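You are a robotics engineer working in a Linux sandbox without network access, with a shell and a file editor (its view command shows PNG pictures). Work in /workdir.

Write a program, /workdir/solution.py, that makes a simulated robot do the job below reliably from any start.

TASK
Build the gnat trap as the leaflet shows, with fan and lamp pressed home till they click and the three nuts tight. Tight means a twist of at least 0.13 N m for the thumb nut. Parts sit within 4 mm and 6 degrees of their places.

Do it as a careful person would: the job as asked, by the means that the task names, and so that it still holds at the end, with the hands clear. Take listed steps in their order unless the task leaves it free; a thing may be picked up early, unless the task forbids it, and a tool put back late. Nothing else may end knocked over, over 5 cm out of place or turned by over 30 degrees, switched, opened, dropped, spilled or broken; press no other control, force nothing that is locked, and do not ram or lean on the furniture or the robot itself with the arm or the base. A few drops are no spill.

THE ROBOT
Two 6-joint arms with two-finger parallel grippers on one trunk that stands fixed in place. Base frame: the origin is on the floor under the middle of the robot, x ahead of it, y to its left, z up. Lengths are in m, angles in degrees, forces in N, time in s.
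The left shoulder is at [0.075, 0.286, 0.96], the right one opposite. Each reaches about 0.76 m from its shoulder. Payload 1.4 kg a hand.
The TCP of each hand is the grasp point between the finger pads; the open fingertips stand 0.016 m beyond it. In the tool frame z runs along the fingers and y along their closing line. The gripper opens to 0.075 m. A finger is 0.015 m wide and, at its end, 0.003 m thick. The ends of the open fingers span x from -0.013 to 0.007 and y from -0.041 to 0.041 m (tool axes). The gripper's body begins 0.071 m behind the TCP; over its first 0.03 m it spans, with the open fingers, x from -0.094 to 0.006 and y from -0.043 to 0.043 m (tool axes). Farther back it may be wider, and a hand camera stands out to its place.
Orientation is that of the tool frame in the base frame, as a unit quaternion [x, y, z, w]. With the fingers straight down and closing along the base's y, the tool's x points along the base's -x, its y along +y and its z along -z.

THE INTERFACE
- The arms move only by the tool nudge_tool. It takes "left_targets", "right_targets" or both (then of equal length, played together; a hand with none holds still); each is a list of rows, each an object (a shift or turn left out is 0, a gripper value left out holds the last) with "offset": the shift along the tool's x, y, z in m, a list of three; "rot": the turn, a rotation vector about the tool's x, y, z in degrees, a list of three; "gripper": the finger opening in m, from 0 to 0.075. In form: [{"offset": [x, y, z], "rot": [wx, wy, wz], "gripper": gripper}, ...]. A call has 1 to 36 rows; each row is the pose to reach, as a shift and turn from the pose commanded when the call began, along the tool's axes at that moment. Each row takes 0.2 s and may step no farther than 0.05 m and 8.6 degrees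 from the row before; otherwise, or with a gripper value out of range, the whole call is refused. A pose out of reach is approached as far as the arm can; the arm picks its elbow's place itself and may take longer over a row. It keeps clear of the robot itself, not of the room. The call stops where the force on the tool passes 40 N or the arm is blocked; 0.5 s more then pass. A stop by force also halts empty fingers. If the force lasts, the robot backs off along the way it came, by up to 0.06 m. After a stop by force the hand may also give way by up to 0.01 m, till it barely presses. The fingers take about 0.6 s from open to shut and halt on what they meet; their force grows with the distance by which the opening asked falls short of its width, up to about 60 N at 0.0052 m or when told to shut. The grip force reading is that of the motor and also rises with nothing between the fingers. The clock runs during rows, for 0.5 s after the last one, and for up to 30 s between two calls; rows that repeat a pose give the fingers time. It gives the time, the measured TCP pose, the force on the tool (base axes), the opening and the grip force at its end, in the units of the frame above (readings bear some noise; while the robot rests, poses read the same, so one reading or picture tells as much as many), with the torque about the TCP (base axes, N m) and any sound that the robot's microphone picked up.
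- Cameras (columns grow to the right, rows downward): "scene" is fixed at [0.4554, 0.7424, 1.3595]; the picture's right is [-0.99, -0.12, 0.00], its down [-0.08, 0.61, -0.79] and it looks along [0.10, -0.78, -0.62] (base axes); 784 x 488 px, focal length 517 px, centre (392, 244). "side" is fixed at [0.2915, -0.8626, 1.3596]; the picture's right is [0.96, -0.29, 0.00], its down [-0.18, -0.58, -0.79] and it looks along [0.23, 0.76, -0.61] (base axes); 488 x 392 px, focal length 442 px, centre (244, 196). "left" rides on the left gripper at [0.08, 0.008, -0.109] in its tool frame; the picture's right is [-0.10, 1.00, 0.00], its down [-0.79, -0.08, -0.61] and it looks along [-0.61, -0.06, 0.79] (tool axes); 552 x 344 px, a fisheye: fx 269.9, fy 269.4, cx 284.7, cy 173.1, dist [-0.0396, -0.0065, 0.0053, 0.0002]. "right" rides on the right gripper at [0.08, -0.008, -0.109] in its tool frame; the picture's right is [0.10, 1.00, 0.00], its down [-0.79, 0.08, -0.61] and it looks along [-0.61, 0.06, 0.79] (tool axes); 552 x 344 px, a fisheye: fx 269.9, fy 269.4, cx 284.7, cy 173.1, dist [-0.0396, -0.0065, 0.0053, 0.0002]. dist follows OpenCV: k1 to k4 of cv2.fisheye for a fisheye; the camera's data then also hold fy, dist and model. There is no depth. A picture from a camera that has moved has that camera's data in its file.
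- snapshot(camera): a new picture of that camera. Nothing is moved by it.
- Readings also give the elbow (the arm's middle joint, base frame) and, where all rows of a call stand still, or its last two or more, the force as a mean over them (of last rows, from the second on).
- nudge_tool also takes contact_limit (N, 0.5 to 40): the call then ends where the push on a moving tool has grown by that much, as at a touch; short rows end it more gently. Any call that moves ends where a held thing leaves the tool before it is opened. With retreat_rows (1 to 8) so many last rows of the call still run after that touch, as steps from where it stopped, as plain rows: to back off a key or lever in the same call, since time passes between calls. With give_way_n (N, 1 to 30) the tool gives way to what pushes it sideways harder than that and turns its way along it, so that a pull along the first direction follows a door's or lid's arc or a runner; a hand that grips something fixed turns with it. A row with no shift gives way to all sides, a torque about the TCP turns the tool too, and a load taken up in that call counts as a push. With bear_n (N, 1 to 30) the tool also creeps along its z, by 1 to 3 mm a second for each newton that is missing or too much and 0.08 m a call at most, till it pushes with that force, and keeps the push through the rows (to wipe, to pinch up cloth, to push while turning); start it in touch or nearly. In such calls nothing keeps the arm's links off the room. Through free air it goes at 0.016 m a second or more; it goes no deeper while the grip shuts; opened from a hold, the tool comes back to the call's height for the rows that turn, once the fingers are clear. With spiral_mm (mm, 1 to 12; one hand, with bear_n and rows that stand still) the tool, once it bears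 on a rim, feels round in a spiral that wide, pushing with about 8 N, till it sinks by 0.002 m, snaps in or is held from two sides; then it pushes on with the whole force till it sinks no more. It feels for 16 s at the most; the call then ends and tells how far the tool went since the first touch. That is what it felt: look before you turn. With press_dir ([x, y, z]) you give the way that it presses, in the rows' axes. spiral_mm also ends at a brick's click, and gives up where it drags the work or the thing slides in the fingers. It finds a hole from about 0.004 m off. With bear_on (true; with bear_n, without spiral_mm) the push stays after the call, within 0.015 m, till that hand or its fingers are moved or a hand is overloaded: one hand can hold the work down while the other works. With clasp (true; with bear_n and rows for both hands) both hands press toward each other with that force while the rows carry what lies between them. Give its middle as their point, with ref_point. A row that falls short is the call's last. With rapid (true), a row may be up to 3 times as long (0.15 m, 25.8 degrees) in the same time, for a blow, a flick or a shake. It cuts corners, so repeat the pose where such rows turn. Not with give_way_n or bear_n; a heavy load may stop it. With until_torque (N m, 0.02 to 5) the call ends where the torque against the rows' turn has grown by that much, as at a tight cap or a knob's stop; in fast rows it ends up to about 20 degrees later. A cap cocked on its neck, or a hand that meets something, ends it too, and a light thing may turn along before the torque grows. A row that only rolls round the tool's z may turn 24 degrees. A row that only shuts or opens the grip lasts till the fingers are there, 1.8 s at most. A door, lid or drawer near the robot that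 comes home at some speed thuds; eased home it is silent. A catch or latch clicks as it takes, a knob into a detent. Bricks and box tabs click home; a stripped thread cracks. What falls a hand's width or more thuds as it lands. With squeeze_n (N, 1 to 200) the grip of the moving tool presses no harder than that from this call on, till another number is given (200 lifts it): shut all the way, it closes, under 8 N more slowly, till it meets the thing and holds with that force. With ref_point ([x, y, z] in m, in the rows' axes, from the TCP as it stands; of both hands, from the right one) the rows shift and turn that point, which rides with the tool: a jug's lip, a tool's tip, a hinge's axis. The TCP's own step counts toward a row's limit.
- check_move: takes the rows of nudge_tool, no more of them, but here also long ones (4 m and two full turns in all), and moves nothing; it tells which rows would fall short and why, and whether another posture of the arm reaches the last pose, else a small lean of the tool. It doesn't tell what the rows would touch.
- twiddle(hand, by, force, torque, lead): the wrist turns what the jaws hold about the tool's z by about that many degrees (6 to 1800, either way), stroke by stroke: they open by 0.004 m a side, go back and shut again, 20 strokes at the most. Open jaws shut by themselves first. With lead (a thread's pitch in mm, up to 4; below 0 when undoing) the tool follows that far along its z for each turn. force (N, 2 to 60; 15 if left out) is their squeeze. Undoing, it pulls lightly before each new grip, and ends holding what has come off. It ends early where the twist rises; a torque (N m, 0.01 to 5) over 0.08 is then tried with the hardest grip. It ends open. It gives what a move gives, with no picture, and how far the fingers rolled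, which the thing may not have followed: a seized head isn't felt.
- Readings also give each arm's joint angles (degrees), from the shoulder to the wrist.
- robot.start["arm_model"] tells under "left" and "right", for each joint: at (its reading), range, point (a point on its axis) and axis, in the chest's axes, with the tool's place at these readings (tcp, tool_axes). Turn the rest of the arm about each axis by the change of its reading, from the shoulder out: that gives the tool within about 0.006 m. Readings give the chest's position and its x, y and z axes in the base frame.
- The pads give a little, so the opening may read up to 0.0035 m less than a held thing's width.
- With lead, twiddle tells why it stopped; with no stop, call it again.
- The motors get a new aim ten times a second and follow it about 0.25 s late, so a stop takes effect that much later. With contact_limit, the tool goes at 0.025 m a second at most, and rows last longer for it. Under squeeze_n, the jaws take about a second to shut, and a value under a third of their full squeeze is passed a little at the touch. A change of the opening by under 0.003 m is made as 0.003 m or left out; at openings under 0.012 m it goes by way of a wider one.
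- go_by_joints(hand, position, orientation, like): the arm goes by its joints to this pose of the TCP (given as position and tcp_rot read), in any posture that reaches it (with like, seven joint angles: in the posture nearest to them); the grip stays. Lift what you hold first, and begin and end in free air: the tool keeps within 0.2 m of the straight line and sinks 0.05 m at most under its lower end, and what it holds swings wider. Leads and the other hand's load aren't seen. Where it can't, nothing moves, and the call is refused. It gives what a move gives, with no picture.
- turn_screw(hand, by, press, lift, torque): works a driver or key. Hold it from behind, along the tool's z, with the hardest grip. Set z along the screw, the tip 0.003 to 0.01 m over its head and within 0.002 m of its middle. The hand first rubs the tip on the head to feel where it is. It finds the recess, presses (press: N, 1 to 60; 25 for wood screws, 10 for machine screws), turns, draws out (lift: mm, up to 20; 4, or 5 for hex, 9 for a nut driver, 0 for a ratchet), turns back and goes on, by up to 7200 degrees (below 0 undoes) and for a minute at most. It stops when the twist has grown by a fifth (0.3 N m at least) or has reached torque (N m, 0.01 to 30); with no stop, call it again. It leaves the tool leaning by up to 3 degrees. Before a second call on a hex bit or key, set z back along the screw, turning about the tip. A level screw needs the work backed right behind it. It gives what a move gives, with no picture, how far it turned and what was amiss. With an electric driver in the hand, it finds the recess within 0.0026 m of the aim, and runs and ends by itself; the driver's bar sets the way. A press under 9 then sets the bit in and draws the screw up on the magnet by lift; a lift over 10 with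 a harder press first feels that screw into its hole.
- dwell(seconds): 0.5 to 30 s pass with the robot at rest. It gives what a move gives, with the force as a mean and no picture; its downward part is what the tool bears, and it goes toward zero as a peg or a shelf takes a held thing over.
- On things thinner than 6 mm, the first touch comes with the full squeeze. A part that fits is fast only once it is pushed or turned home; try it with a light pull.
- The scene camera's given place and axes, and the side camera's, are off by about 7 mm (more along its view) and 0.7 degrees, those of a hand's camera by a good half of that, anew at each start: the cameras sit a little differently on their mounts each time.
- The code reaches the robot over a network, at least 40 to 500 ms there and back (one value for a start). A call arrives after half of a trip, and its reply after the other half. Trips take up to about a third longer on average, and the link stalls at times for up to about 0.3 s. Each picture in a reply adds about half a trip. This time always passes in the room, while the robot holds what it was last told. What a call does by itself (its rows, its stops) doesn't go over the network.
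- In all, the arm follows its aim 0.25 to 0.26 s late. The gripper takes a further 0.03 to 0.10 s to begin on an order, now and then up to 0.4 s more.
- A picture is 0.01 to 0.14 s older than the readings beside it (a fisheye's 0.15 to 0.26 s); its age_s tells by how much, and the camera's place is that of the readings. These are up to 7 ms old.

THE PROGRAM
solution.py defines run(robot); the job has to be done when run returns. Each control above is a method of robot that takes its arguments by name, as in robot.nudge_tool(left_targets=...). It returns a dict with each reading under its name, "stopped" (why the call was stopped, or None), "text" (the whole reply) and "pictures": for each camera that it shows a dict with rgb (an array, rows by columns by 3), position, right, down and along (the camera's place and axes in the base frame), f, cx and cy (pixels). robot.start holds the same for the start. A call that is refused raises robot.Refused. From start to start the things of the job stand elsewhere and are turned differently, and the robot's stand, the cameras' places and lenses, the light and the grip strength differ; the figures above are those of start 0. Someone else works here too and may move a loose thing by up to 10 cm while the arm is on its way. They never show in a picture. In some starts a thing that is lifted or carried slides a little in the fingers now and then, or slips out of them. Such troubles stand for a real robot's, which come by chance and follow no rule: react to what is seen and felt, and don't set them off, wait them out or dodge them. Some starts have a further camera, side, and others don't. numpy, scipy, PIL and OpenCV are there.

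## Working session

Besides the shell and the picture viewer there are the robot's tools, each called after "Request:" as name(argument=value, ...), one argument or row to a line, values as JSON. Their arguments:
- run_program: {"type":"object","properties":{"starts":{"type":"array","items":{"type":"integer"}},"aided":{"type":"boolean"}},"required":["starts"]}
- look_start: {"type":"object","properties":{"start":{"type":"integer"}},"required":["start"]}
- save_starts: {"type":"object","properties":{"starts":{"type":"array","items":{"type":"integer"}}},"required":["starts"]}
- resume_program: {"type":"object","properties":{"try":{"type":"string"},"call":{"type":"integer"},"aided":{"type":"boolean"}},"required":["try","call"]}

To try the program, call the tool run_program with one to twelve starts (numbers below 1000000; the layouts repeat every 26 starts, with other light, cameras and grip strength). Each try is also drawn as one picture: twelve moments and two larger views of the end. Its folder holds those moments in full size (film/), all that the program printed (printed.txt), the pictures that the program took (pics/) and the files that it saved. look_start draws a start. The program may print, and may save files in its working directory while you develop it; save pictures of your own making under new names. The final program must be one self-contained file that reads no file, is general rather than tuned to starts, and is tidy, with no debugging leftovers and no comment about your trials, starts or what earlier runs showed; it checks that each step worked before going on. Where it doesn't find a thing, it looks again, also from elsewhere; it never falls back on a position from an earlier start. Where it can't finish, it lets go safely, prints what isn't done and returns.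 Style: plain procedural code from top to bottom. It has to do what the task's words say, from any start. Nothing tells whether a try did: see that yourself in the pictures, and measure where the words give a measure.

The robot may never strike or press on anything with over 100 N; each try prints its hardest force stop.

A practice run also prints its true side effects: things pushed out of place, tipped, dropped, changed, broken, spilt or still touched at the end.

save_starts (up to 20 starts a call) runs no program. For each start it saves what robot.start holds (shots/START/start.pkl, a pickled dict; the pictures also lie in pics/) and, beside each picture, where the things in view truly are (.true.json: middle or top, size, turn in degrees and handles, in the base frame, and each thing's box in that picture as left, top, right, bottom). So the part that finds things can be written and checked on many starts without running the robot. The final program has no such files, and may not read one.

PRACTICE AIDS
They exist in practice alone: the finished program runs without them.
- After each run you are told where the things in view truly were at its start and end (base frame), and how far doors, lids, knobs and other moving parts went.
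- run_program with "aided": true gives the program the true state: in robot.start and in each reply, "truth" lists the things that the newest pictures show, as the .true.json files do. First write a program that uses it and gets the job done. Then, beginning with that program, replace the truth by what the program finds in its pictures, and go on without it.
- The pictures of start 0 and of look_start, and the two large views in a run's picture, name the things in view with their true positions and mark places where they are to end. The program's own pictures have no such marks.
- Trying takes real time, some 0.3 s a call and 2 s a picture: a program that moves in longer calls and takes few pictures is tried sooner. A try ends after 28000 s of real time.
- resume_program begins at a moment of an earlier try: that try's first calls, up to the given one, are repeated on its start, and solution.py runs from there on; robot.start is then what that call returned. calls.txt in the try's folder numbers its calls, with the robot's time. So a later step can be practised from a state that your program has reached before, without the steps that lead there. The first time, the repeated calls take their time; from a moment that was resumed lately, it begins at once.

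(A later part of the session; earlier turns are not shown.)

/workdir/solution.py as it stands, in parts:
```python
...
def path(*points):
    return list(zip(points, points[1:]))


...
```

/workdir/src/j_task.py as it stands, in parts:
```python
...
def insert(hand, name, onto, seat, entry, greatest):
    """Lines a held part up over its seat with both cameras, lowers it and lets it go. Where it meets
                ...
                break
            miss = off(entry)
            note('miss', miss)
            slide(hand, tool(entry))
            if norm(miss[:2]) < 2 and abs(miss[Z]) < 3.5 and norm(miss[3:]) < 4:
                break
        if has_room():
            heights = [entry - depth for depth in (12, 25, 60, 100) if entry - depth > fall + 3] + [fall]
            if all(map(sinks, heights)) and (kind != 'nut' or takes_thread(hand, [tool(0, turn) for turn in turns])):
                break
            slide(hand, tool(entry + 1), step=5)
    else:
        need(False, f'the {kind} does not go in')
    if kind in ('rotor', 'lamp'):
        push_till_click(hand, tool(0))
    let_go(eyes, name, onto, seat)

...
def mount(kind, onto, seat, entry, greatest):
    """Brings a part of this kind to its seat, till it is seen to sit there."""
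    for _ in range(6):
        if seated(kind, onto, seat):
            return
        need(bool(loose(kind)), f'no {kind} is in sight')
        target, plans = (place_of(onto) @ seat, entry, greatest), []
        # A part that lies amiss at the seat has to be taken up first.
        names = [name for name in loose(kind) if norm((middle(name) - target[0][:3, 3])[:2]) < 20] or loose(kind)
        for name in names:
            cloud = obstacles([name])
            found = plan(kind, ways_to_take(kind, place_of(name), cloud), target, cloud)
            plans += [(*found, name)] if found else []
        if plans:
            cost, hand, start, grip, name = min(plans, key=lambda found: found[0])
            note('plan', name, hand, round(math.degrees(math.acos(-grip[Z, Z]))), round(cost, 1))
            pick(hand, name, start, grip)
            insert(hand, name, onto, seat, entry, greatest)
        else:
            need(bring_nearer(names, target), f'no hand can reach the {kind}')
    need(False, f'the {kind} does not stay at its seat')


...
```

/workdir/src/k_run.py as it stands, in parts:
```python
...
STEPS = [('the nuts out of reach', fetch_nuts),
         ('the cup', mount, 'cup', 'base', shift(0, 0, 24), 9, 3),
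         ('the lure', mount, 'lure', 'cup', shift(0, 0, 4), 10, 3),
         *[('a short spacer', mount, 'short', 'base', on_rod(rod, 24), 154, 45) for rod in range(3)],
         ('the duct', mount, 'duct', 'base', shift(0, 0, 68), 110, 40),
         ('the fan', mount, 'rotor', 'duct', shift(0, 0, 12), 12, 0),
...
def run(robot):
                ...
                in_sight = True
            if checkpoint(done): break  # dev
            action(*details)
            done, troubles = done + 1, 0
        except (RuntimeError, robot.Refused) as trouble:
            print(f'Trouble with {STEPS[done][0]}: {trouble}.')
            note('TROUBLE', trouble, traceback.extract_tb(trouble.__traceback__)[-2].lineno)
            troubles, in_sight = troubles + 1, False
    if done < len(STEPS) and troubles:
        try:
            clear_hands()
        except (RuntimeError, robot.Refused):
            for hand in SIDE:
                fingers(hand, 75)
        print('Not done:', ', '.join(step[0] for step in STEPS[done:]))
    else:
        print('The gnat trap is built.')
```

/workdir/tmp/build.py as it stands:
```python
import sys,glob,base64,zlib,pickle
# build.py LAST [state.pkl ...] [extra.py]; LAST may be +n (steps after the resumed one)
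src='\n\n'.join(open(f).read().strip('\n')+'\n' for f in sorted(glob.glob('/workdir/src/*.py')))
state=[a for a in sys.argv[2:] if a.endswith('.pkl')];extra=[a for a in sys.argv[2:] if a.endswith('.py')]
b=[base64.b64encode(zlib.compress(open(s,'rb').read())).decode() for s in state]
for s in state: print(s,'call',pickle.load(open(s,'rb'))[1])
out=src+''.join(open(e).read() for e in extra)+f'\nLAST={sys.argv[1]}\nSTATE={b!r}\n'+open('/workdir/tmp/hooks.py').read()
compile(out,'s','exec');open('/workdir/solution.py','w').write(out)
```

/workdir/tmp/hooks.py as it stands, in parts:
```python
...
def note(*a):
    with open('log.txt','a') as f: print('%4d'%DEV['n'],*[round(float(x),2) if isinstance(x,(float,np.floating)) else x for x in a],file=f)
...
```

```bash
cd /workdir; cat src/g_plan.py src/h_move.py src/i_hold.py
```

```text
# ------------------------------------------------------------------------------- finding ways

ARM_RADIUS = 40
# Balls (x, y, z, radius) that cover the front of the plate on which the arms stand.
PLATE = np.insert(lattice((55, 95, 135), steps(-405, 405, 27), (70, 128)), 3, 34, axis=1)


def joints_to(hand, pose):
    """The joint readings that bring the hand truly to the pose; they may lie past the limits."""
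    errors = BELIEF['errors'][ARM[hand]]
    aim = joints_for(hand, pose)
    q = aim - errors[OFFSET]
    for _ in range(3):
        if slack(q) > -6 and q[2] > LOWEST[2]:
            q = q + aim - joints_for(hand, true_hand(hand, q, errors))
    return q


def arm_balls(hand, q):
    """Centres of balls that cover the upper arm, and of those that cover the forearm and the wrist."""
    _, elbow, fore, wrist, _ = chain(hand, q)
    return (apply(elbow, [(0, 0, -35 * i) for i in range(10)]),
            np.vstack([apply(fore, [(-35 * i, 0, 0) for i in range(8)]),
                       apply(wrist, [(0, 0, 37), (0, 0, 0), (30, 0, 0), (55, 0, 0)])]))


def load_of(hand):
    return [(solid_of(name), thing['pose']) for name, thing in THINGS.items() if thing['on'] == hand]


def skin_of(solid, pose):
    return np.insert(apply(pose, solid['skin']), 3, 0, axis=1)


def arm_cloud(hand, pose):
    bodies = hand_bodies(pose, gap_of(hand)) + [(solid, pose @ held) for solid, held in load_of(hand)]
    corners = np.vstack([apply(place, solid['corners'][::1 + len(solid['corners']) // 100]) for solid, place in bodies])
    balls = np.vstack(arm_balls(hand, joints_for(hand, pose)))
    return np.vstack([np.insert(balls, 3, ARM_RADIUS + 10, axis=1), np.insert(corners, 3, 15, axis=1)])


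def obstacles(without=()):
    """Balls that cover the plate and the things which no hand holds."""
    return np.vstack([PLATE] + [skin_of(solid_of(name), place_of(name)) for name, thing in THINGS.items()
                                if thing['on'] not in SIDE and name not in without])


def room(hand, pose, gap, cloud, load=()):
    """The least distance of the arm and its load from the table, the obstacles and the end of
    its reach, up to 30."""
    q = joints_for(hand, pose)
    least = 30 if slack(q) > 12 else min(30, 6 * slack(joints_to(hand, pose)) - 4)
    if least < -9:
        return least
    upper, balls = arm_balls(hand, q)
    near = np.vstack([cloud.compress(cdist([apply(pose, [-10, 0, -60])], cloud[:, :3])[0] < 220, 0),
                      np.insert(upper, 3, ARM_RADIUS + 5, axis=1)]).T.copy()
    for solid, place in hand_bodies(pose, gap) + [(solid, pose @ held) for solid, held in load]:
        low, high = np.array(solid['bounds'])[..., None]
        local = place[:3, :3].T @ near[:3] - place[:3, :3].T @ place[:3, 3:]
        around = np.flatnonzero(np.maximum(low - local, local - high).max(0) < least + near[3])
        # A fingertip may brush the table.
        least = min(least, apply(place, solid['corners'])[:, Z].min() + 2.5 * (solid is FINGER))
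        if len(around):
            least = min(least, (distance(solid, local.T[around]) - near[3, around]).min())
    tall = cloud.compress(cloud[:, Z] + cloud[:, 3] > balls[:, Z].min() - ARM_RADIUS - least, 0)
    return (cdist(balls, tall[:, :3]).min(0) - tall[:, 3] - ARM_RADIUS).min(initial=least)


def way_out(hand, pose, gap, cloud, load=(), least=-2):
    """Poses that lead in straight lines from a pose among things into open space, or None.
    Plans ask for some room to spare; a move that is under way makes do with less."""
    start = room(hand, pose, gap, cloud, load)
    if start > 20:
        return [pose]
    ahead = spin(Z, bearing(pose[:3, Z] - pose[:3, X]))
    margins = [margin for margin in (8, 4, 1, -0.5, -2) if margin >= least]
    for margin, lift, turn, rise in itertools.product(margins, (0, 15), (0, 25, -25, 60, -60), (90, 60, 35, 12)):
        if rise == 90 and (lift or turn):
            continue
        corner = shift(0, 0, lift) @ pose
        direction = (ahead @ spin(Z, turn) @ spin(Y, rise))[:3, X] * -1
        for place in between(pose, corner, 8)[:lift] + between(corner, shift(direction * 260) @ corner, 8):
            free = room(hand, place, gap, cloud, load)
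            if free < min(margin, start - 0.5):
                break
            if free > 20:
                return [pose, corner, place] if lift and place[Z, 3] > corner[Z, 3] else [pose, place]
    return None


def route(hand, start, goal, gap, cloud, load=()):
    """Joint angles that lead through open space from one pose to another, or None."""
    def clear(a, b):
        shares = RANDOM.permutation(steps(0, 1, 2 / (np.abs(b - a).max() + 0.1)))
        return all(room(hand, chain(hand, a + share * (b - a))[-1], gap, cloud, load) > least for share in shares)

    def raised(pose, scale):
        inward = unit((SHOULDER[hand] - pose[:3, 3]) * [1, 1, 0])
        return shift(scale * (RANDOM.random() * UP + RANDOM.random() * inward + RANDOM.normal(0, 0.25, 3))) @ pose

    least = min(13, room(hand, start, gap, cloud, load) - 1)
    for scale in [0] + list(np.linspace(60, 450, 300)):
        vias = [raised(pose, scale) for pose in (start, goal) if scale and RANDOM.random() < 0.8]
        stops = [joints_for(hand, pose) for pose in [start, *vias, goal]]
        if all(slack(joints_to(hand, pose)) > 3 for pose in vias) and all(map(clear, stops, stops[1:])):
            return [joints_to(hand, pose) for pose in [*vias, goal]]
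    return None


def viewpoint(hand, target, gap, cloud, across=None):
    """A free pose from which the hand's camera sees the target point: steeply from above, or at
    right angles to a direction. None if there is none."""
    others = [(solid_of(name), place_of(name)) for name in THINGS if THINGS[name]['on'] not in SIDE
              and distance(solid_of(name), apply(inv(place_of(name)), target[None]))[0] > 12]
    choices = []
    for heading, pitch, away in itertools.product(range(-120, 121, 15), range(-15, 61, 15), (200, 250, 310, 380, 450)):
        axes = pointing(heading, pitch)
        sight = (axes @ CAMERA[hand])[:3, :3] @ unit(np.array([0, -0.22, 1]))
        eye = target - away * sight
        cost = away / 100 + (pitch / 30 if across is None else 4 * abs(sight @ across) + abs(pitch - 45) / 60)
        pose = shift(eye - apply(axes, CAMERA[hand][:3, 3])) @ axes
        q = joints_for(hand, pose)
        if slack(q) > 6 and pose[Z, 3] > 110:
            choices.append((cost + (abs(q[4] - 90) + abs(q[5])) / 300, eye, pose))
    for _, eye, pose in sorted(choices, key=lambda choice: choice[0]):
        if room(hand, pose, gap, cloud) > 25 and not hidden(others, target[None], eye, 6)[0]:
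            return pose
    return None
# ------------------------------------------------------------------------------- moving and looking

AIM, ROBOT, CLICKS, GROUND = {}, {}, [], []
STIFFNESS = np.array([300, 350, 250, 13, 13, 13])  # of the joints, in N m per radian
PARKED = {hand: shift(240, 450 * side, 280) @ pointing(30 * side, 15) for hand, side in SIDE.items()}


def need(condition, trouble):
    """Gives the condition back, or breaks off the step if it is None or False."""
    if condition is None or condition is False or condition is np.False_:
        raise RuntimeError(trouble)
    return condition


def reading(hand):
    pose = shift(np.multiply(NOW[hand + '_position'], 1000) - [0, 0, TABLE])
    pose[:3, :3] = Rotation.from_quat(NOW[hand + '_tcp_rot']).as_matrix()
    return pose


def play(hand, script, touch=False, **options):
    """Commands a script of poses, one in 0.2 s, and finger openings. Gives whether all was played.

    AIM is where the hand comes to rest under its last command; unless the hand may touch
    something, it is corrected by the reading.
    """
    scale, course = 3 if options.get('rapid') else 1, [(AIM[hand], {})]
    for item in script:
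        if np.ndim(item):
            course += [(pose, {}) for pose in between(course[-1][0], item, 48 * scale, 8.4 * scale)]
        else:
            course.append((course[-1][0], {'gripper': min(item, 75) / 1000}))
    for first in range(1, len(course), 36):
        part = course[first:first + 36]
        moves = [unscrew(inv(AIM[hand]) @ pose) for pose, _ in part]
        rows = [dict(grip, offset=(move[:3] / 1000).tolist(), rot=move[3:].tolist())
                for move, (_, grip) in zip(moves, part)]
        reply = ROBOT['robot'].nudge_tool(**{hand + '_targets': rows}, **options)
        NOW.update(reply)
        CLICKS.extend(re.findall('heard:.*(snap|click)', reply['text']))
        note_joints(hand, joints_for(hand, reading(hand)))
        lag = unscrew(inv(part[-1][0]) @ reading(hand)) * (not touch)
        if reply['stopped']:
            AIM.update({side: reading(side) for side in SIDE})
            need('left the tool' not in str(reply['stopped']), 'a part slipped out of the fingers')
            return False
        if norm(lag) > 20:
            AIM[hand] = part[-1][0] if norm(NOW[hand + '_wrist_force']) > 14 else reading(hand)
            return False
        AIM[hand] = part[-1][0] @ screw(lag if norm(lag) > 5 else 0.25 * lag)
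        note('lag', lag) if norm(lag) > 4 else 0
    return True


def eased(hand, stops, speed=40):
    """Poses for a smooth move through joint angles that comes to rest at each of them."""
    poses = []
    for a, b in zip(stops, stops[1:]):
        for count in itertools.count(1):
            part = [chain(hand, a + (b - a) * share)[-1] for share in smooth_shares(count)]
            moves = np.array([unscrew(inv(p) @ q) for p, q in zip(part, part[1:])])
            if max(norm(moves[:, :3], axis=1).max() / speed, norm(moves[:, 3:], axis=1).max() / 8) < 1:
                break
        poses += part[1:] + part[-1:]
    return poses


def smooth_shares(count):
    return (1 - np.cos(np.linspace(0, math.pi, count + 1))) / 2


def command(hand, pose, force=0):
    """The pose to command so that the hand truly comes to this one and pushes down with the force."""
    q = joints_to(hand, pose)
    q = q + np.clip(2 * (q - JOINTS[hand]), -BACKLASH, BACKLASH)
    q = q.clip(LOWEST + 0.5, HIGHEST - 0.5)
    if force:
        rise = np.array([(chain(hand, q + step)[-1] - chain(hand, q)[-1])[Z, 3] for step in np.eye(6) / 100])
        q = q - np.degrees(force * np.degrees(rise / 10) / STIFFNESS)
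    return chain(hand, q.clip(LOWEST + 0.5, HIGHEST - 0.5))[-1]


def slide(hand, *poses, step=8, touch=False):
    """Moves in straight lines through true poses."""
    way = []
    for a, b in zip((place_of(hand), *poses), poses):
        way += between(a, b, step, step / 3) + [b]
    need(play(hand, [command(hand, pose) for pose in way], touch) or touch, 'the hand met something')


def fingers(hand, gap, **options):
    play(hand, [gap, AIM[hand]], touch=True, **options)


def all_around(hand, *poses):
    """Obstacles for a hand: the things, and the other arm where it is and at these poses."""
    other = OTHER[hand]
    return np.vstack([obstacles()] + [arm_cloud(other, pose) for pose in (place_of(other), *poses)])


def back_out(hand):
    """Takes the hand and its load out from among the things; straight up if no way is clear."""
    start = place_of(hand)
    way = (way_out(hand, start, gap_of(hand), all_around(hand), load_of(hand))
           or [start, shift(0, 0, max(10, 230 - start[Z, 3])) @ start])
    if way[1:]:
        slide(hand, *way[1:], step=10)


def travel(hand, goal):
    """Takes the hand and its load to a true pose, keeping clear of everything."""
    if norm(unscrew(inv(place_of(hand)) @ goal)) < 8:
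        return slide(hand, goal)
    around = gap_of(hand), all_around(hand), load_of(hand)
    into = need(way_out(hand, goal, *around), 'no way in for the hand')[::-1]
    back_out(hand)
    stops = need(route(hand, place_of(hand), into[0], *around), 'no free way for the hand')
    need(play(hand, eased(hand, [joints_for(hand, AIM[hand])] + stops, 30 if load_of(hand) else 40)),
         'the hand met something on its way')
    if into[1:]:
        slide(hand, *into[1:], step=10)


def park(*hands):
    for hand in hands:
        if norm(unscrew(inv(place_of(hand)) @ PARKED[hand])) > 60:
            travel(hand, PARKED[hand])


def picture(hand, margin=2):
    errors = BELIEF['errors'][ARM[hand]]
    view = dict(ROBOT['robot'].snapshot(camera=hand)['pictures'][hand], hand=hand, q=JOINTS[hand],
                pose=true_camera(hand, JOINTS[hand], errors),
                own=hand_bodies(place_of(hand), gap_of(hand))[:3])
    prepare(view, margin)
    return view


def look(eyes, *names):
    """Measures things in new pictures from these hands. Gives for each that is not held whether
    it showed where it was thought to be, or None if the pictures cannot tell."""
    views, shown = [picture(eye) for eye in eyes], {}
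    for name in dict.fromkeys(names):
        if THINGS[name]['on'] in SIDE:
            measure_held(views, name)
        else:
            verdicts = {measure(view, name) for view in views} - {None}
            shown[name] = max(verdicts, default=None)
    return shown


# Poses of the left hand for a look over the table: x, y, z, heading, pitch and roll.
SURVEY = [(330, 460, 240, 10, 10, 0), (420, 500, 240, -40, 10, 0), (530, 420, 240, 20, 25, 0),
          (560, 220, 240, -25, 30, 0), (450, 250, 240, 45, 10, 0), (450, 90, 250, -10, 20, -20),
          (330, 80, 240, -60, -5, 0), (260, 170, 300, -10, 15, 20), (300, 300, 260, -50, 0, 0)]


def survey_views():
    """Pictures of the table from both hands; from other poses each time."""
    def go(hand, pose):
        poses = eased(hand, [joints_for(hand, AIM[hand]), joints_for(hand, pose).clip(LOWEST + 4, HIGHEST - 4)])
        need(play(hand, [75] + poses + poses[-1:]), 'the hand met something above the table')

    views, again = [], NOW['time'] > ROBOT['robot'].start['time']
    for hand in SIDE:
        go(hand, PARKED[hand])
    for hand, side in SIDE.items():
        for stop in SURVEY:
            change = RANDOM.uniform([-25, -30, 0, -12, 0, -5], [0, 30, 20, 12, 6, 5]) * again
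            x, y, z, heading, pitch, roll = stop + change
            go(hand, shift(x, y * side, z) @ pointing(heading * side, pitch, roll * side))
            views.append(picture(hand, 7))
        go(hand, PARKED[hand])
    return views


def survey(*hints):
    """Looks over the table, learns the arms' errors and finds the things that are not yet mounted.
    Gives whether all of them were found."""
    mounted = [thing for thing in THINGS.values() if thing['on'] not in (None, *SIDE)]
    hints += tuple((thing['kind'].replace('base', 'trap'), thing['pose'])
                   for thing in THINGS.values() if thing['on'] is None)
    SHAPES['trap'] = whole('base') if THINGS else SHAPES['base']
    views = survey_views()
    errors, spread, points = calibrate(views)
    for hand in SIDE:
        own = [view for view in views if view['hand'] == hand]
        table = table_tone(own)
        for view in own:
            tool = view['pose'] @ inv(CAMERA[hand] @ screw(errors[ARM[hand]][MOUNT]))
            view['own'] = hand_bodies(tool, 75)[:3]
            prepare(view, 2)
            paint(view, table)
    kinds = list((Counter(KINDS) - Counter(thing['kind'] for thing in mounted)).elements())
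    found = [('leaflet', leaflet_pose(points))]
    found += [(kind.replace('trap', 'base'), pose) for kind, pose in search(kinds, views, found, hints)]
    base = need(dict(found).get('base'), 'the base is not in sight')
    # The first rod stays the first; to begin with, it is the farthest one.
    ahead = place_of('base')[:3, X] if THINGS else base[:3, 3]
    base[:] = max((base @ spin(Z, angle) for angle in (0, 120, 240)), key=lambda pose: pose[:3, X] @ ahead)
    BELIEF.update(errors=errors, spread=spread)
    THINGS.clear()
    for kind, pose, on in [(*find, None) for find in found] + [(t['kind'], t['pose'], t['on']) for t in mounted]:
        put(f'{kind} {len(THINGS)}' if KINDS.count(kind) > 1 else kind, pose, on,
            SEATED if on else resting_spread(pose, 1, 1))
    GROUND.extend(pose[:2, 3] for _, pose in found[1:])
    note('survey missing', list((Counter(kinds) - Counter(kind.replace('base','trap') for kind, _ in found)).elements()))
    return len(found) > len(kinds)
# ------------------------------------------------------------------------------- choosing grips

# Each kind's grips, best first: the width to grip, its depth beyond the TCP and its height on the part.
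GRIPS = {'cup': [(3, 9, 32)], 'duct': [(3, 9, 26)], 'lure': [(25, 10, 17)], 'rotor': [(16, 11, 17)],
         'grid': [(26, 10, 18.5)], 'lamp': [(20, 10, 33), (20, 10, 27), (22, 10, 16), (12, 13, 6)],
         'short': [(16, 6, 34), (16, 6, 24)], 'long': [(16, 4, 62), (16, 4, 76)],
         'roof': [(24, 4, 28)], 'nut': [(22, 11, 8.5)]}


def grips(kind, lying):
    """Tool poses in the thing's frame, each with a cost for its awkwardness, cheapest first."""
    pitches = ([*range(40, 151, 10), *range(-130, -39, 10)] if lying
               else [*range(-15, 50, 3 if kind == 'cup' else 5), *range(50, 72, 2)])
    found = []
    for pitch, (rank, (width, depth, height)) in itertools.product(pitches, enumerate(GRIPS[kind])):
        lean = pointing(0, pitch) @ shift(-1, 0, -max(depth, (20 - width / 2) * lying))
        for heading in np.arange(0, 120, 7.5) if kind in ('duct', 'roof') else [0]:
            for side in (-39.5, 39.5) if kind in ('cup', 'duct') else [0]:
                ahead = 0.27 * pitch - 7 if side else 0
                found.append((abs(abs(pitch) - 25) / 60 + rank, spin(Z, heading) @ shift(ahead, side, height) @ lean))
    return sorted(found, key=lambda grip: grip[0])


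def gaps(kind, grip):
    """The openings for holding and for letting go."""
    width = min(GRIPS[kind], key=lambda hold: abs(hold[2] - (grip @ PADS)[Z, 3]))[0]
    return width, max(13, width + 5)


def taking_gap(hand, kind, pose, grip, cloud):
    """The opening for taking a thing, which is narrower in a tight spot, and the room that it leaves."""
    width = gaps(kind, grip)[0]
    for gap in (width + 14, max(13, width + 8)):
        least = room(hand, pose @ grip, gap, cloud)
        if not -2.2 < least < 1:
            break
    return gap, least


def turned(kind, pose):
    """The poses that look the same as this one."""
    ends = [pose]
    if kind in REVERSIBLE and lies(pose):
        ends.append(pose @ shift(0, 0, SHAPES[kind]['bounds'][1][Z]) @ spin(Y, 180))
    step = {'duct': 120, 'roof': 120, 'cup': 3}.get(kind, 7.5)
    return [end @ spin(Z, angle) for end in ends for angle in np.arange(0, 360, step)]


def cheapest(hand, kind, pose, grip, judge):
    """The three best turns of a pose for a grip, as (cost, pose, what the judge found)."""
    options, best = [], []
    for option in turned(kind, pose):
        tool = option @ grip
        if abs(tool[Z, Y]) < (0.62 if lies(pose) else 0.3):
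            q = joints_for(hand, tool) - BELIEF['errors'][ARM[hand]][OFFSET]
            strain = (abs(q[4] - 90) + abs(q[5])) / 200 + max(0, 8 - slack(q)) / 8 + 5 * abs(tool[Z, Y])
            options += [(strain, option)] * int(slack(q) > -4)
    for strain, option in sorted(options, key=lambda option: option[0]):
        if best and strain > best[0][0]:
            break
        cost, finding = judge(option)
        if cost < math.inf:
            best = sorted(best + [(strain + cost, option, finding)], key=lambda option: option[0])
    return best[:3]


def tightness(least):
    return 7 / (min(least, 8) + 2) - 0.7


def ways_to_take(kind, pose, cloud):
    """Yields each grip's awkwardness with a hand, the grip and the best turns of the thing's pose."""
    def judge(option):
        least = taking_gap(hand, kind, option, grip, cloud)[1]
        return tightness(least) if least > 0.8 else math.inf, None

    cloud = np.vstack([cloud, skin_of(SHAPES[kind], pose)])
    for (awkward, grip), hand in itertools.product(grips(kind, lies(pose)), SIDE):
        turns = cheapest(hand, kind, pose, grip, judge)
        if turns:
            yield awkward, hand, grip, turns


def seat_options(hand, kind, target, grip, cloud, margin=0.8):
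    """Turns of a target (pose, height to start from, greatest fall), each with its best fall."""
    pose, entry, greatest = target

    def judge(option):
        tool, best, least = option @ grip, (math.inf, None), 30
        spare = slack(joints_to(hand, shift(0, 0, entry + 4) @ tool))
        if spare < 2 + margin:
            return best
        for height in sorted({*steps(0, entry + 4, 12), *steps(0, greatest, 4)}, reverse=True):
            least = min(least, *[room(hand, shift(0, 0, height) @ tool, gap, cloud) for gap in gaps(kind, grip)])
            if least < margin:
                break
            if height <= greatest:
                best = min(best, (tightness(least) + 2.5 * height / max(1, greatest), height))
        return best[0] + max(0, 8 - spare) / 8, best[1]

    return cheapest(hand, kind, pose, grip, judge)


def lift_off(kind):
    """How far a thing is first lifted straight up; the long spacers stand on pegs, a nut may be on a rod."""
    return shift(0, 0, {'long': 25, 'nut': 10}.get(kind, 6))


def can_pick(hand, kind, pose, grip, cloud):
    solid = SHAPES[kind]
    around = np.vstack([cloud, skin_of(solid, pose)])
    return (way_out(hand, pose @ grip, taking_gap(hand, kind, pose, grip, around)[0], around, (), 1)
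            and way_out(hand, lift_off(kind) @ pose @ grip, gaps(kind, grip)[0], cloud, [(solid, inv(grip))], 1))


def good_ways(name, cloud):
    """The ways to take a thing that the hand can also reach and leave."""
    kind = THINGS[name]['kind']
    return ((awkward, hand, grip, turns[:1]) for awkward, hand, grip, turns in ways_to_take(kind, place_of(name), cloud)
            if can_pick(hand, kind, turns[0][1], grip, cloud))


def can_seat(hand, kind, pose, entry, fall, grip, cloud, least=1):
    shut, opened = gaps(kind, grip)
    return (way_out(hand, shift(0, 0, entry + 4) @ pose @ grip, shut, cloud, [(SHAPES[kind], inv(grip))], least)
            and way_out(hand, shift(0, 0, fall) @ pose @ grip, opened, cloud, (), least))


def plan(kind, ways, target, cloud):
    """Of these ways to take a thing, the best to bring it to a target: (cost, hand, turned pose, grip) or None."""
    choices = []
    for awkward, hand, grip, turns in ways:
        if len(choices) > 5 and awkward + 0.3 > min(choice[0] for choice in choices):
            break
        choices += [(awkward + a + b, hand, start, grip, end, fall)
                    for b, end, fall in seat_options(hand, kind, target, grip, cloud) for a, start, _ in turns]
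    for cost, hand, start, grip, end, fall in sorted(choices, key=lambda choice: choice[0])[:40]:
        if can_pick(hand, kind, start, grip, cloud) and can_seat(hand, kind, end, target[1], fall, grip, cloud):
            return cost, hand, start, grip
    return None


def aim_for(hand, name, target):
    """The best turn of a target for the thing as it is held, and its fall; or None."""
    kind, grip, cloud = THINGS[name]['kind'], inv(THINGS[name]['pose']), obstacles()
    for _, end, fall in seat_options(hand, kind, target, grip, cloud, -1):
        if can_seat(hand, kind, end, target[1], fall, grip, cloud, -0.5):
            return end, fall
    return None


def free_places(name, count, fall):
    """Targets for putting a thing down on the bare table, between the places where things stood."""
    kind, cloud = THINGS[name]['kind'], obstacles([name])
    ways, found = postures(kind, kind in SIZES[-1]), []
    for _ in range(20 * count):
        spot = RANDOM.dirichlet([0.6] * 3) @ RANDOM.choice(GROUND, 3)
        pose = shift(spot, 0) @ spin(Z, RANDOM.uniform(0, 360)) @ ways[RANDOM.integers(len(ways))][0]
        steady = lies(pose) or kind not in ('lamp', 'long')
        footprint = apply(pose, SHAPES[kind]['corners'])[::3, :2]
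        if steady and len(found) < count and cdist([*footprint, spot], cloud[:, :2]).min() > 20:
            found.append((pose, fall + 12, fall))
    return found


def swing_for(foot, cloud):
    """The hand, the grip and the first and last heading that turn a nut the farthest in one stroke,
    if possible with the elbow well bent."""
    swings, (_, depth, height) = [], GRIPS['nut'][0]
    for hand, pitch, elbow in itertools.product(SIDE, range(20, 56, 5), (42, 0)):
        grip, run = shift(0, 0, height) @ pointing(0, pitch) @ shift(-1, 0, -depth), []
        for heading in range(-175, 180, 5):
            tool = foot @ spin(Z, heading) @ grip
            q = joints_to(hand, tool)
            free = slack(q) > 3 and q[2] > elbow and room(hand, tool, NUT_GAP, cloud) > 2
            run = run + [heading] if free else []
            if len(run) > 4:
                reach, mean = min(100, run[-1] - run[0]) / 2, np.mean(run)
                merit = min(len(run), 25) - abs(pitch - 35) / 15 + elbow / 6
                swings.append((merit, hand, grip, mean + reach, mean - reach))
    for _, hand, grip, first, last in sorted(swings, key=lambda swing: -swing[0]):
        if all(way_out(hand, foot @ spin(Z, heading) @ grip, NUT_GAP, cloud, (), 1) for heading in (first, last)):
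            return hand, grip, first, last
    return None
```

```bash
cd /workdir; cat tmp/hooks.py; cat tmp/mock.py; cat tmp/mockextra.py; nproc
```

```text
# ---- development hooks
import pickle,base64,zlib,time as _time,traceback
np.set_printoptions(precision=1,suppress=True,linewidth=200)
DEV={'n':0,'over':[],'pics':{},'t0':_time.time(),'fits':[]}
def note(*a):
    with open('log.txt','a') as f: print('%4d'%DEV['n'],*[round(float(x),2) if isinstance(x,(float,np.floating)) else x for x in a],file=f)
class Spy:
    def __init__(s,r): s.r=r;s.start=r.start;s.Refused=r.Refused
    def __getattr__(s,k):
        def call(**a):
            if DEV['n']>=globals().get('MAXCALL',1e9): raise ValueError('test over')
            r=getattr(s.r,k)(**a);DEV['n']+=1
            if k!='snapshot':
                h='left' if 'left_targets' in a else 'right'
                extra={x:y for x,y in a.items() if 'targets' not in x}
                words=[l for l in r['text'].split('\n') if not l.startswith(('left_','right_','time','chest','left joints','right joints','stops so far','hardest press'))]
                DEV.setdefault('moves',[]).append((DEV['n'],h,AIM[h],a,{x:y for x,y in r.items() if x.startswith(h+'_')}))
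                note('  .',h[0],len(a.get(h+'_targets',[])),'t%.0f'%r['time'],'z%.1f'%(r[h+'_position'][2]*1000-720),'F',np.array(r[h+'_wrist_force']),'T%.2f'%r[h+'_torque'][2],'gap%.1f/%.0f'%(r[h+'_finger_gap']*1000,r[h+'_finger_force']),*extra.values(),' '.join(words)[:300])
            elif 'pictures' in r:
                DEV.setdefault('truth',{})[DEV['n']]=r.get('truth')
                DEV['pics'][DEV['n']]=cv2.imencode('.jpg',r['pictures'][a['camera']]['rgb'][...,::-1],[1,95])[1]
            return r
        return call
_fit=fit
def fit(solid,pose,spread,views,others):
    r=_fit(solid,pose,spread,views,others);DEV['fits']=DEV['fits'][-3:]+[(r,spread,others)];return r
_measure=measure
def held_note(views,name,before,outcomes):
    best=max(outcomes,key=lambda o:o[0])
    note('  held',name.replace(' ',''),'SLID' if best[2] else '',unscrew(inv(PADS)@THINGS[name]['pose']@inv(before[1][name]['pose'])@PADS),*best[4],'| still',*outcomes[0][4])
    for view in views:
        others=in_front(view,name)
        DEV['over'].append((view['n'],view['hand'],name,visible_edges(view,solid_of(name),place_of(name),others)[0].astype(np.float16),view['pose'],place_of(name),place_of(view['hand']),gap_of(view['hand']),place_of(THINGS[name]['on'])@before[1][name]['pose'],None))
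_picture=picture
def picture(*a):
    v=_picture(*a);v['n']=DEV['n'];return v
def dev_look(hand): ROBOT['robot'].snapshot(camera=hand)
def measure(view,name):
    if THINGS[name]['on'] in SIDE: return _measure(view,name)
    DEV['fits']=[];before=place_of(name);r=_measure(view,name)
    view['pose']=true_camera(view['hand'],JOINTS[view['hand']],BELIEF['errors'][ARM[view['hand']]]);out=[]
    for (M,b,sup,n),sp,others in DEV['fits']:
        u=np.linalg.solve(np.eye(6)+M@sp,b);out+=['%.2f'%sup,n,sp@u,'chi %.0f'%(u@sp@u)]
    note('  see',view['hand'][0]+str(view['n']),name.replace(' ',''),r,*out)
    DEV['over'].append((view['n'],view['hand'],name,visible_edges(view,whole(name),place_of(name),others)[0].astype(np.float16),view['pose'],place_of(name),place_of(view['hand']),gap_of(view['hand']),before,DEV['fits'][0][1]))
    return r
_calibrate=calibrate
def calibrate(views):
    r=_calibrate(views);pickle.dump(([{k:v for k,v in w.items() if k not in('rgb','free','slopes','own')} for w in views],r),open(f"cal{DEV['n']}.pkl",'wb'));return r
def checkpoint(k):
    note('== step',k,STEPS[k][0],'real %.0f cpu %.0f'%(_time.time()-DEV['t0'],_time.process_time()))
    pickle.dump((k,DEV['n'],BELIEF,THINGS,JOINTS,{a:b for a,b in NOW.items() if a not in('pictures','truth')},AIM,{'CLICKS':CLICKS,'TURNED':TURNED},GROUND),open(f'state{k}_{DEV["n"]}.pkl','wb'))
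    return k>=LAST
def restore():
    if not STATE: return 0,False
    k,DEV['n'],*ds,ground=min((pickle.loads(zlib.decompress(base64.b64decode(s))) for s in STATE),key=lambda s:sum(norm(np.subtract(s[5][h+'_position'],NOW[h+'_position'])) for h in SIDE)+abs(s[5]['time']-NOW['time'])/1e4)
    note('restored',k,ds[3]['time'],NOW['time'])
    for d,e in zip((BELIEF,THINGS,JOINTS,NOW,AIM),ds): d.update(e)
    CLICKS.extend(ds[5].get('CLICKS',[]));TURNED[:]=ds[5].get('TURNED',[0,0,0])
    GROUND.extend(ground)
    return k,True
_run=run
def run(robot):
    try: _run(Spy(robot))
    except Exception: note(traceback.format_exc()[-1200:]);print(traceback.format_exc()[-200:])
    note('== end real %.0f cpu %.0f'%(_time.time()-DEV['t0'],_time.process_time()))
    pickle.dump((DEV['over'],DEV['pics']),open('over.pkl','wb'));pickle.dump(DEV.get('moves'),open('moves.pkl','wb'));pickle.dump(DEV.get('truth'),open('truth.pkl','wb'))
# mock.py start... : runs solution.py's motion logic on an ideal robot, pictures stubbed
import sys,os,pickle,time,glob,json
os.makedirs('/tmp/mock%d'%os.getpid(),exist_ok=True);os.chdir('/tmp/mock%d'%os.getpid())
SRC=open('/workdir/solution.py').read()
NAMES={'gnat trap base':'base','catch cup':'cup','scent lure':'lure','fan duct':'duct','lamp grid':'grid','rain roof':'roof','short spacer':'short','long spacer':'long','fan rotor':'rotor','violet lamp':'lamp','thumb nut':'nut'}
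for s in map(int,sys.argv[1:]):
    G={};exec(compile(SRC,'solution.py','exec'),G);np=G['np']
    if os.path.exists('log.txt'): os.remove('log.txt')
    class R:
        Refused=ValueError
        def __init__(r):
            r.P=dict(G['PARKED']);r.gap={'left':.075,'right':.075};r.t=0;r.start=r.reply()
        def reply(r):
            d=dict(stopped=None,text='heard: click',time=r.t)
            for h in r.P:
                d.update({h+'_position':(r.P[h][:3,3]+[0,0,720])/1000,h+'_tcp_rot':G['Rotation'].from_matrix(r.P[h][:3,:3]).as_quat(),h+'_wrist_force':np.zeros(3),h+'_torque':np.array([0,0,getattr(r,'tq',0)]),h+'_finger_gap':r.gap[h],h+'_finger_force':0})
            return d
        def nudge_tool(r,**a):
            W=[w for h in r.P for w in a.get(h+'_targets',[])]
            r.tq=0 if any('gripper' in w for w in W) else .5 if a.get('squeeze_n',0)>100 else 0
            if a.get('squeeze_n',0)>100 and max(abs(x) for w in W for x in w['rot'])<2 and not getattr(r,'tq0',0): r.tq=0
            r.tq0=r.tq
            for h in r.P:
                rows=a.get(h+'_targets')
                if not rows: continue
                assert len(rows)<=36;last=np.eye(4);k=3 if a.get('rapid') else 1
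                for w in rows:
                    T=G['screw'](np.r_[np.multiply(w['offset'],1000),w['rot']]);d=G['unscrew'](np.linalg.inv(last)@T);last=T
                    assert np.linalg.norm(d[:3])<50*k and np.linalg.norm(d[3:])<8.6*k,d
                    if 'gripper' in w:
                        r.gap[h]=w['gripper']
                        if w['gripper']==0:
                            p=G['place_of'](h)[:3,3];D={n:G['distance'](G['solid_of'](n),G['apply'](np.linalg.inv(G['place_of'](n)),G['apply'](G['place_of'](h),[[1,0,9]])))[0] for n in G['THINGS'] if n.split()[0] in G['GRIPS']};n=min(D,key=D.get)
                            if D[n]<8: r.gap[h]=G['gaps'](n.split()[0],np.linalg.inv(G['place_of'](n))@G['place_of'](h))[0]/1000
                r.P[h]=r.P[h]@T;r.t+=.2*len(rows)+.6
            return r.reply()
    def survey(*h):
        if G['THINGS']: raise KeyError('second survey')
        k,_,*ds=pickle.load(open(glob.glob(f'/workdir/tmp/s0/{s}.pkl')[0],'rb'))
        for d,e in zip((G['BELIEF'],G['THINGS']),ds): d.update(e)
        T=G['THINGS'];b=T['base']['pose'];T['base']['pose']=max((b@G['spin'](2,a) for a in(0,120,240)),key=lambda p:p[:3,0]@b[:3,3])
        G['GROUND'].extend(t['pose'][:2,3] for n,t in T.items() if n!='leaflet');return True
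    G['survey']=survey;G['look']=lambda e,*n:dict.fromkeys(n,True);G['dev_look']=lambda h:0
    t0=time.time();r=R();G['print']=lambda *a,**k:print(*a,**k) if 'file' in k else None;G['run'](r)
    L=open('log.txt').read().split('\n')
    print(s,'calls',G['DEV']['n'],'t %.0f cpu %.0f'%(r.t,time.time()-t0),'|'.join(' '.join(l.split()[2:]).replace('left','L').replace('right','R') for l in L if ' plan ' in l[:11]),flush=True)
    for l in L:
        if 'TROUBLE' in l: print(l)
    if any('Traceback' in l or 'Error' in l for l in L) and not any('second survey' in l for l in L): print('\n'.join(L[-10:]))
    os.system(f'cp log.txt /workdir/tmp/mock{s}.txt; rm -rf /workdir/runs/m{s}_; mkdir /workdir/runs/m{s}_; mv state*.pkl /workdir/runs/m{s}_')
_route=route
def route(hand,start,goal,gap,cloud,load=()):
    r=_route(hand,start,goal,gap,cloud,load)
    if r is None: print('ROUTE',hand,start[:3,3],goal[:3,3],joints_for(hand,start),joints_for(hand,goal),room(hand,start,gap,cloud,load),room(hand,goal,gap,cloud,load));pickle.dump((hand,start,goal,gap,cloud,load,BELIEF),open('/workdir/tmp/fail.pkl','wb'))
    return r
_wo=way_out
def way_out(hand,pose,gap,cloud,load=()):
    r=_wo(hand,pose,gap,cloud,load)
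    if r is None and traceback.extract_stack()[-2].name in('travel','pick'): print('WAY',hand,pose[:3,3],joints_for(hand,pose),room(hand,pose,gap,cloud,load),room(hand,pose,gap,cloud),[round(room(hand,shift(0,0,z)@pose,gap,cloud,load),1) for z in range(-4,170,12)])
    return r
2
```

```bash
cd /workdir; python3 - <<'E'
s=open('tmp/mock.py').read()
if 'takes_thread' not in s:
    s=s.replace("    G['survey']=survey;","    _tt=G['takes_thread'];G['takes_thread']=lambda *a:_tt(*a) or True\n    G['survey']=survey;")
    open('tmp/mock.py','w').write(s)
E
cat > tmp/final.py <<'E'
import glob,re,ast
src='\n\n'.join(open(f).read().strip('\n')+'\n' for f in sorted(glob.glob('/workdir/src/*.py')))
lines=[l for l in src.split('\n') if not l.lstrip().startswith('note(') and not l.rstrip().endswith('# dev')]
out='\n'.join(lines).replace('if done < len(STEPS) and troubles:','if done < len(STEPS):')
compile(out,'s','exec')
assert 'note(' not in out and 'traceback' not in out and 'checkpoint' not in out
open('/workdir/tmp/final_solution.py','w').write(out)
print(len(out.split('\n')),'lines; longest',max(map(len,out.split('\n'))))
tree=ast.parse(out)
names=[n.id for n in ast.walk(tree) if isinstance(n,ast.Name) and isinstance(n.ctx,ast.Load)]
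for n in tree.body:
    if isinstance(n,ast.FunctionDef) and n.name not in names: print('unused def',n.name)
    if isinstance(n,ast.Assign):
        for t in ast.walk(n.targets[0]):
            if isinstance(t,ast.Name) and t.id not in names: print('unused global',t.id)
    if isinstance(n,(ast.Import,ast.ImportFrom)):
        for a in n.names:
            if (a.asname or a.name) not in names: print('unused import',a.name)
for f in ast.walk(tree):
    if isinstance(f,ast.FunctionDef):
        ld={n.id for n in ast.walk(f) if isinstance(n,ast.Name) and isinstance(n.ctx,ast.Load)}
        st={n.id for n in ast.walk(f) if isinstance(n,ast.Name) and isinstance(n.ctx,ast.Store)}|{a.arg for a in f.args.args}
        if st-ld-{'_'}: print('unused in',f.name,st-ld-{'_'})
E
python3 tmp/final.py; python3 tmp/build.py 99; (python3 tmp/mock.py 10 > tmp/m1.txt 2>&1 & python3 tmp/mock.py 37 > tmp/m2.txt 2>&1; wait); cat tmp/m1.txt tmp/m2.txt
```

```text
1936 lines; longest 122
unused global GRASS
unused in mount {'cost'}
10 calls 586 t 1470 cpu 120 cup L 60 1.6|lure L 30 1.4|short 1 L 60 1.2|short 3 R 60 1.0|short 2 R 60 1.2|duct L 58 1.7|rotor L 30 1.2|grid R 40 1.6|relay lamp L [409.5 59.9 11. ] 3|lamp L 70 1.6|long 2 L 50 0.8|long 3 R 40 0.6|long 1 R 40 0.6|roof R 45 0.8|nut 2 R 54 1.5|turn nut 2 L 55 20.0 -65.0|nut 3 R 35 0.8|turn nut 3 L 35 20.0 -80.0|nut 1 R 35 0.9|turn nut 1 R 55 77.5 -22.5
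37 calls 595 t 1505 cpu 159 press nut 13 R 52|cup L 60 1.5|lure R 25 1.1|short 19 R 60 1.4|short 17 R 60 1.0|short 18 R 60 1.6|duct L 58 1.7|rotor L 54 1.8|press grid L 67|grid L 54 2.1|lamp L 100 2.2|long 15 R 50 0.8|long 14 R 35 0.6|long 16 R 30 0.5|roof R 45 0.8|nut 11 R 45 1.1|turn nut 11 R 55 65.0 -20.0|nut 12 R 30 0.8|turn nut 12 R 50 80.0 -20.0|nut 13 R 54 2.0|turn nut 13 R 35 65.0 -35.0
```

```bash
cd /workdir; python3 - <<'E'
import sys;sys.path.insert(0,'tmp')
s=open('src/j_task.py').read()
s=s.replace("cost, hand, start, grip, name = min(plans","_, hand, start, grip, name = min(plans").replace("round(cost, 1))","round(_, 1))")
open('src/j_task.py','w').write(s)
E
python3 tmp/final.py; python3 tmp/build.py 99; grep -n "^LAST\|^STATE\|^MAXCALL" solution.py | cut -c1-80; cp -r src old1/src_043
```

```text
1936 lines; longest 122
unused global GRASS
1960:LAST=99
1961:STATE=[]
```

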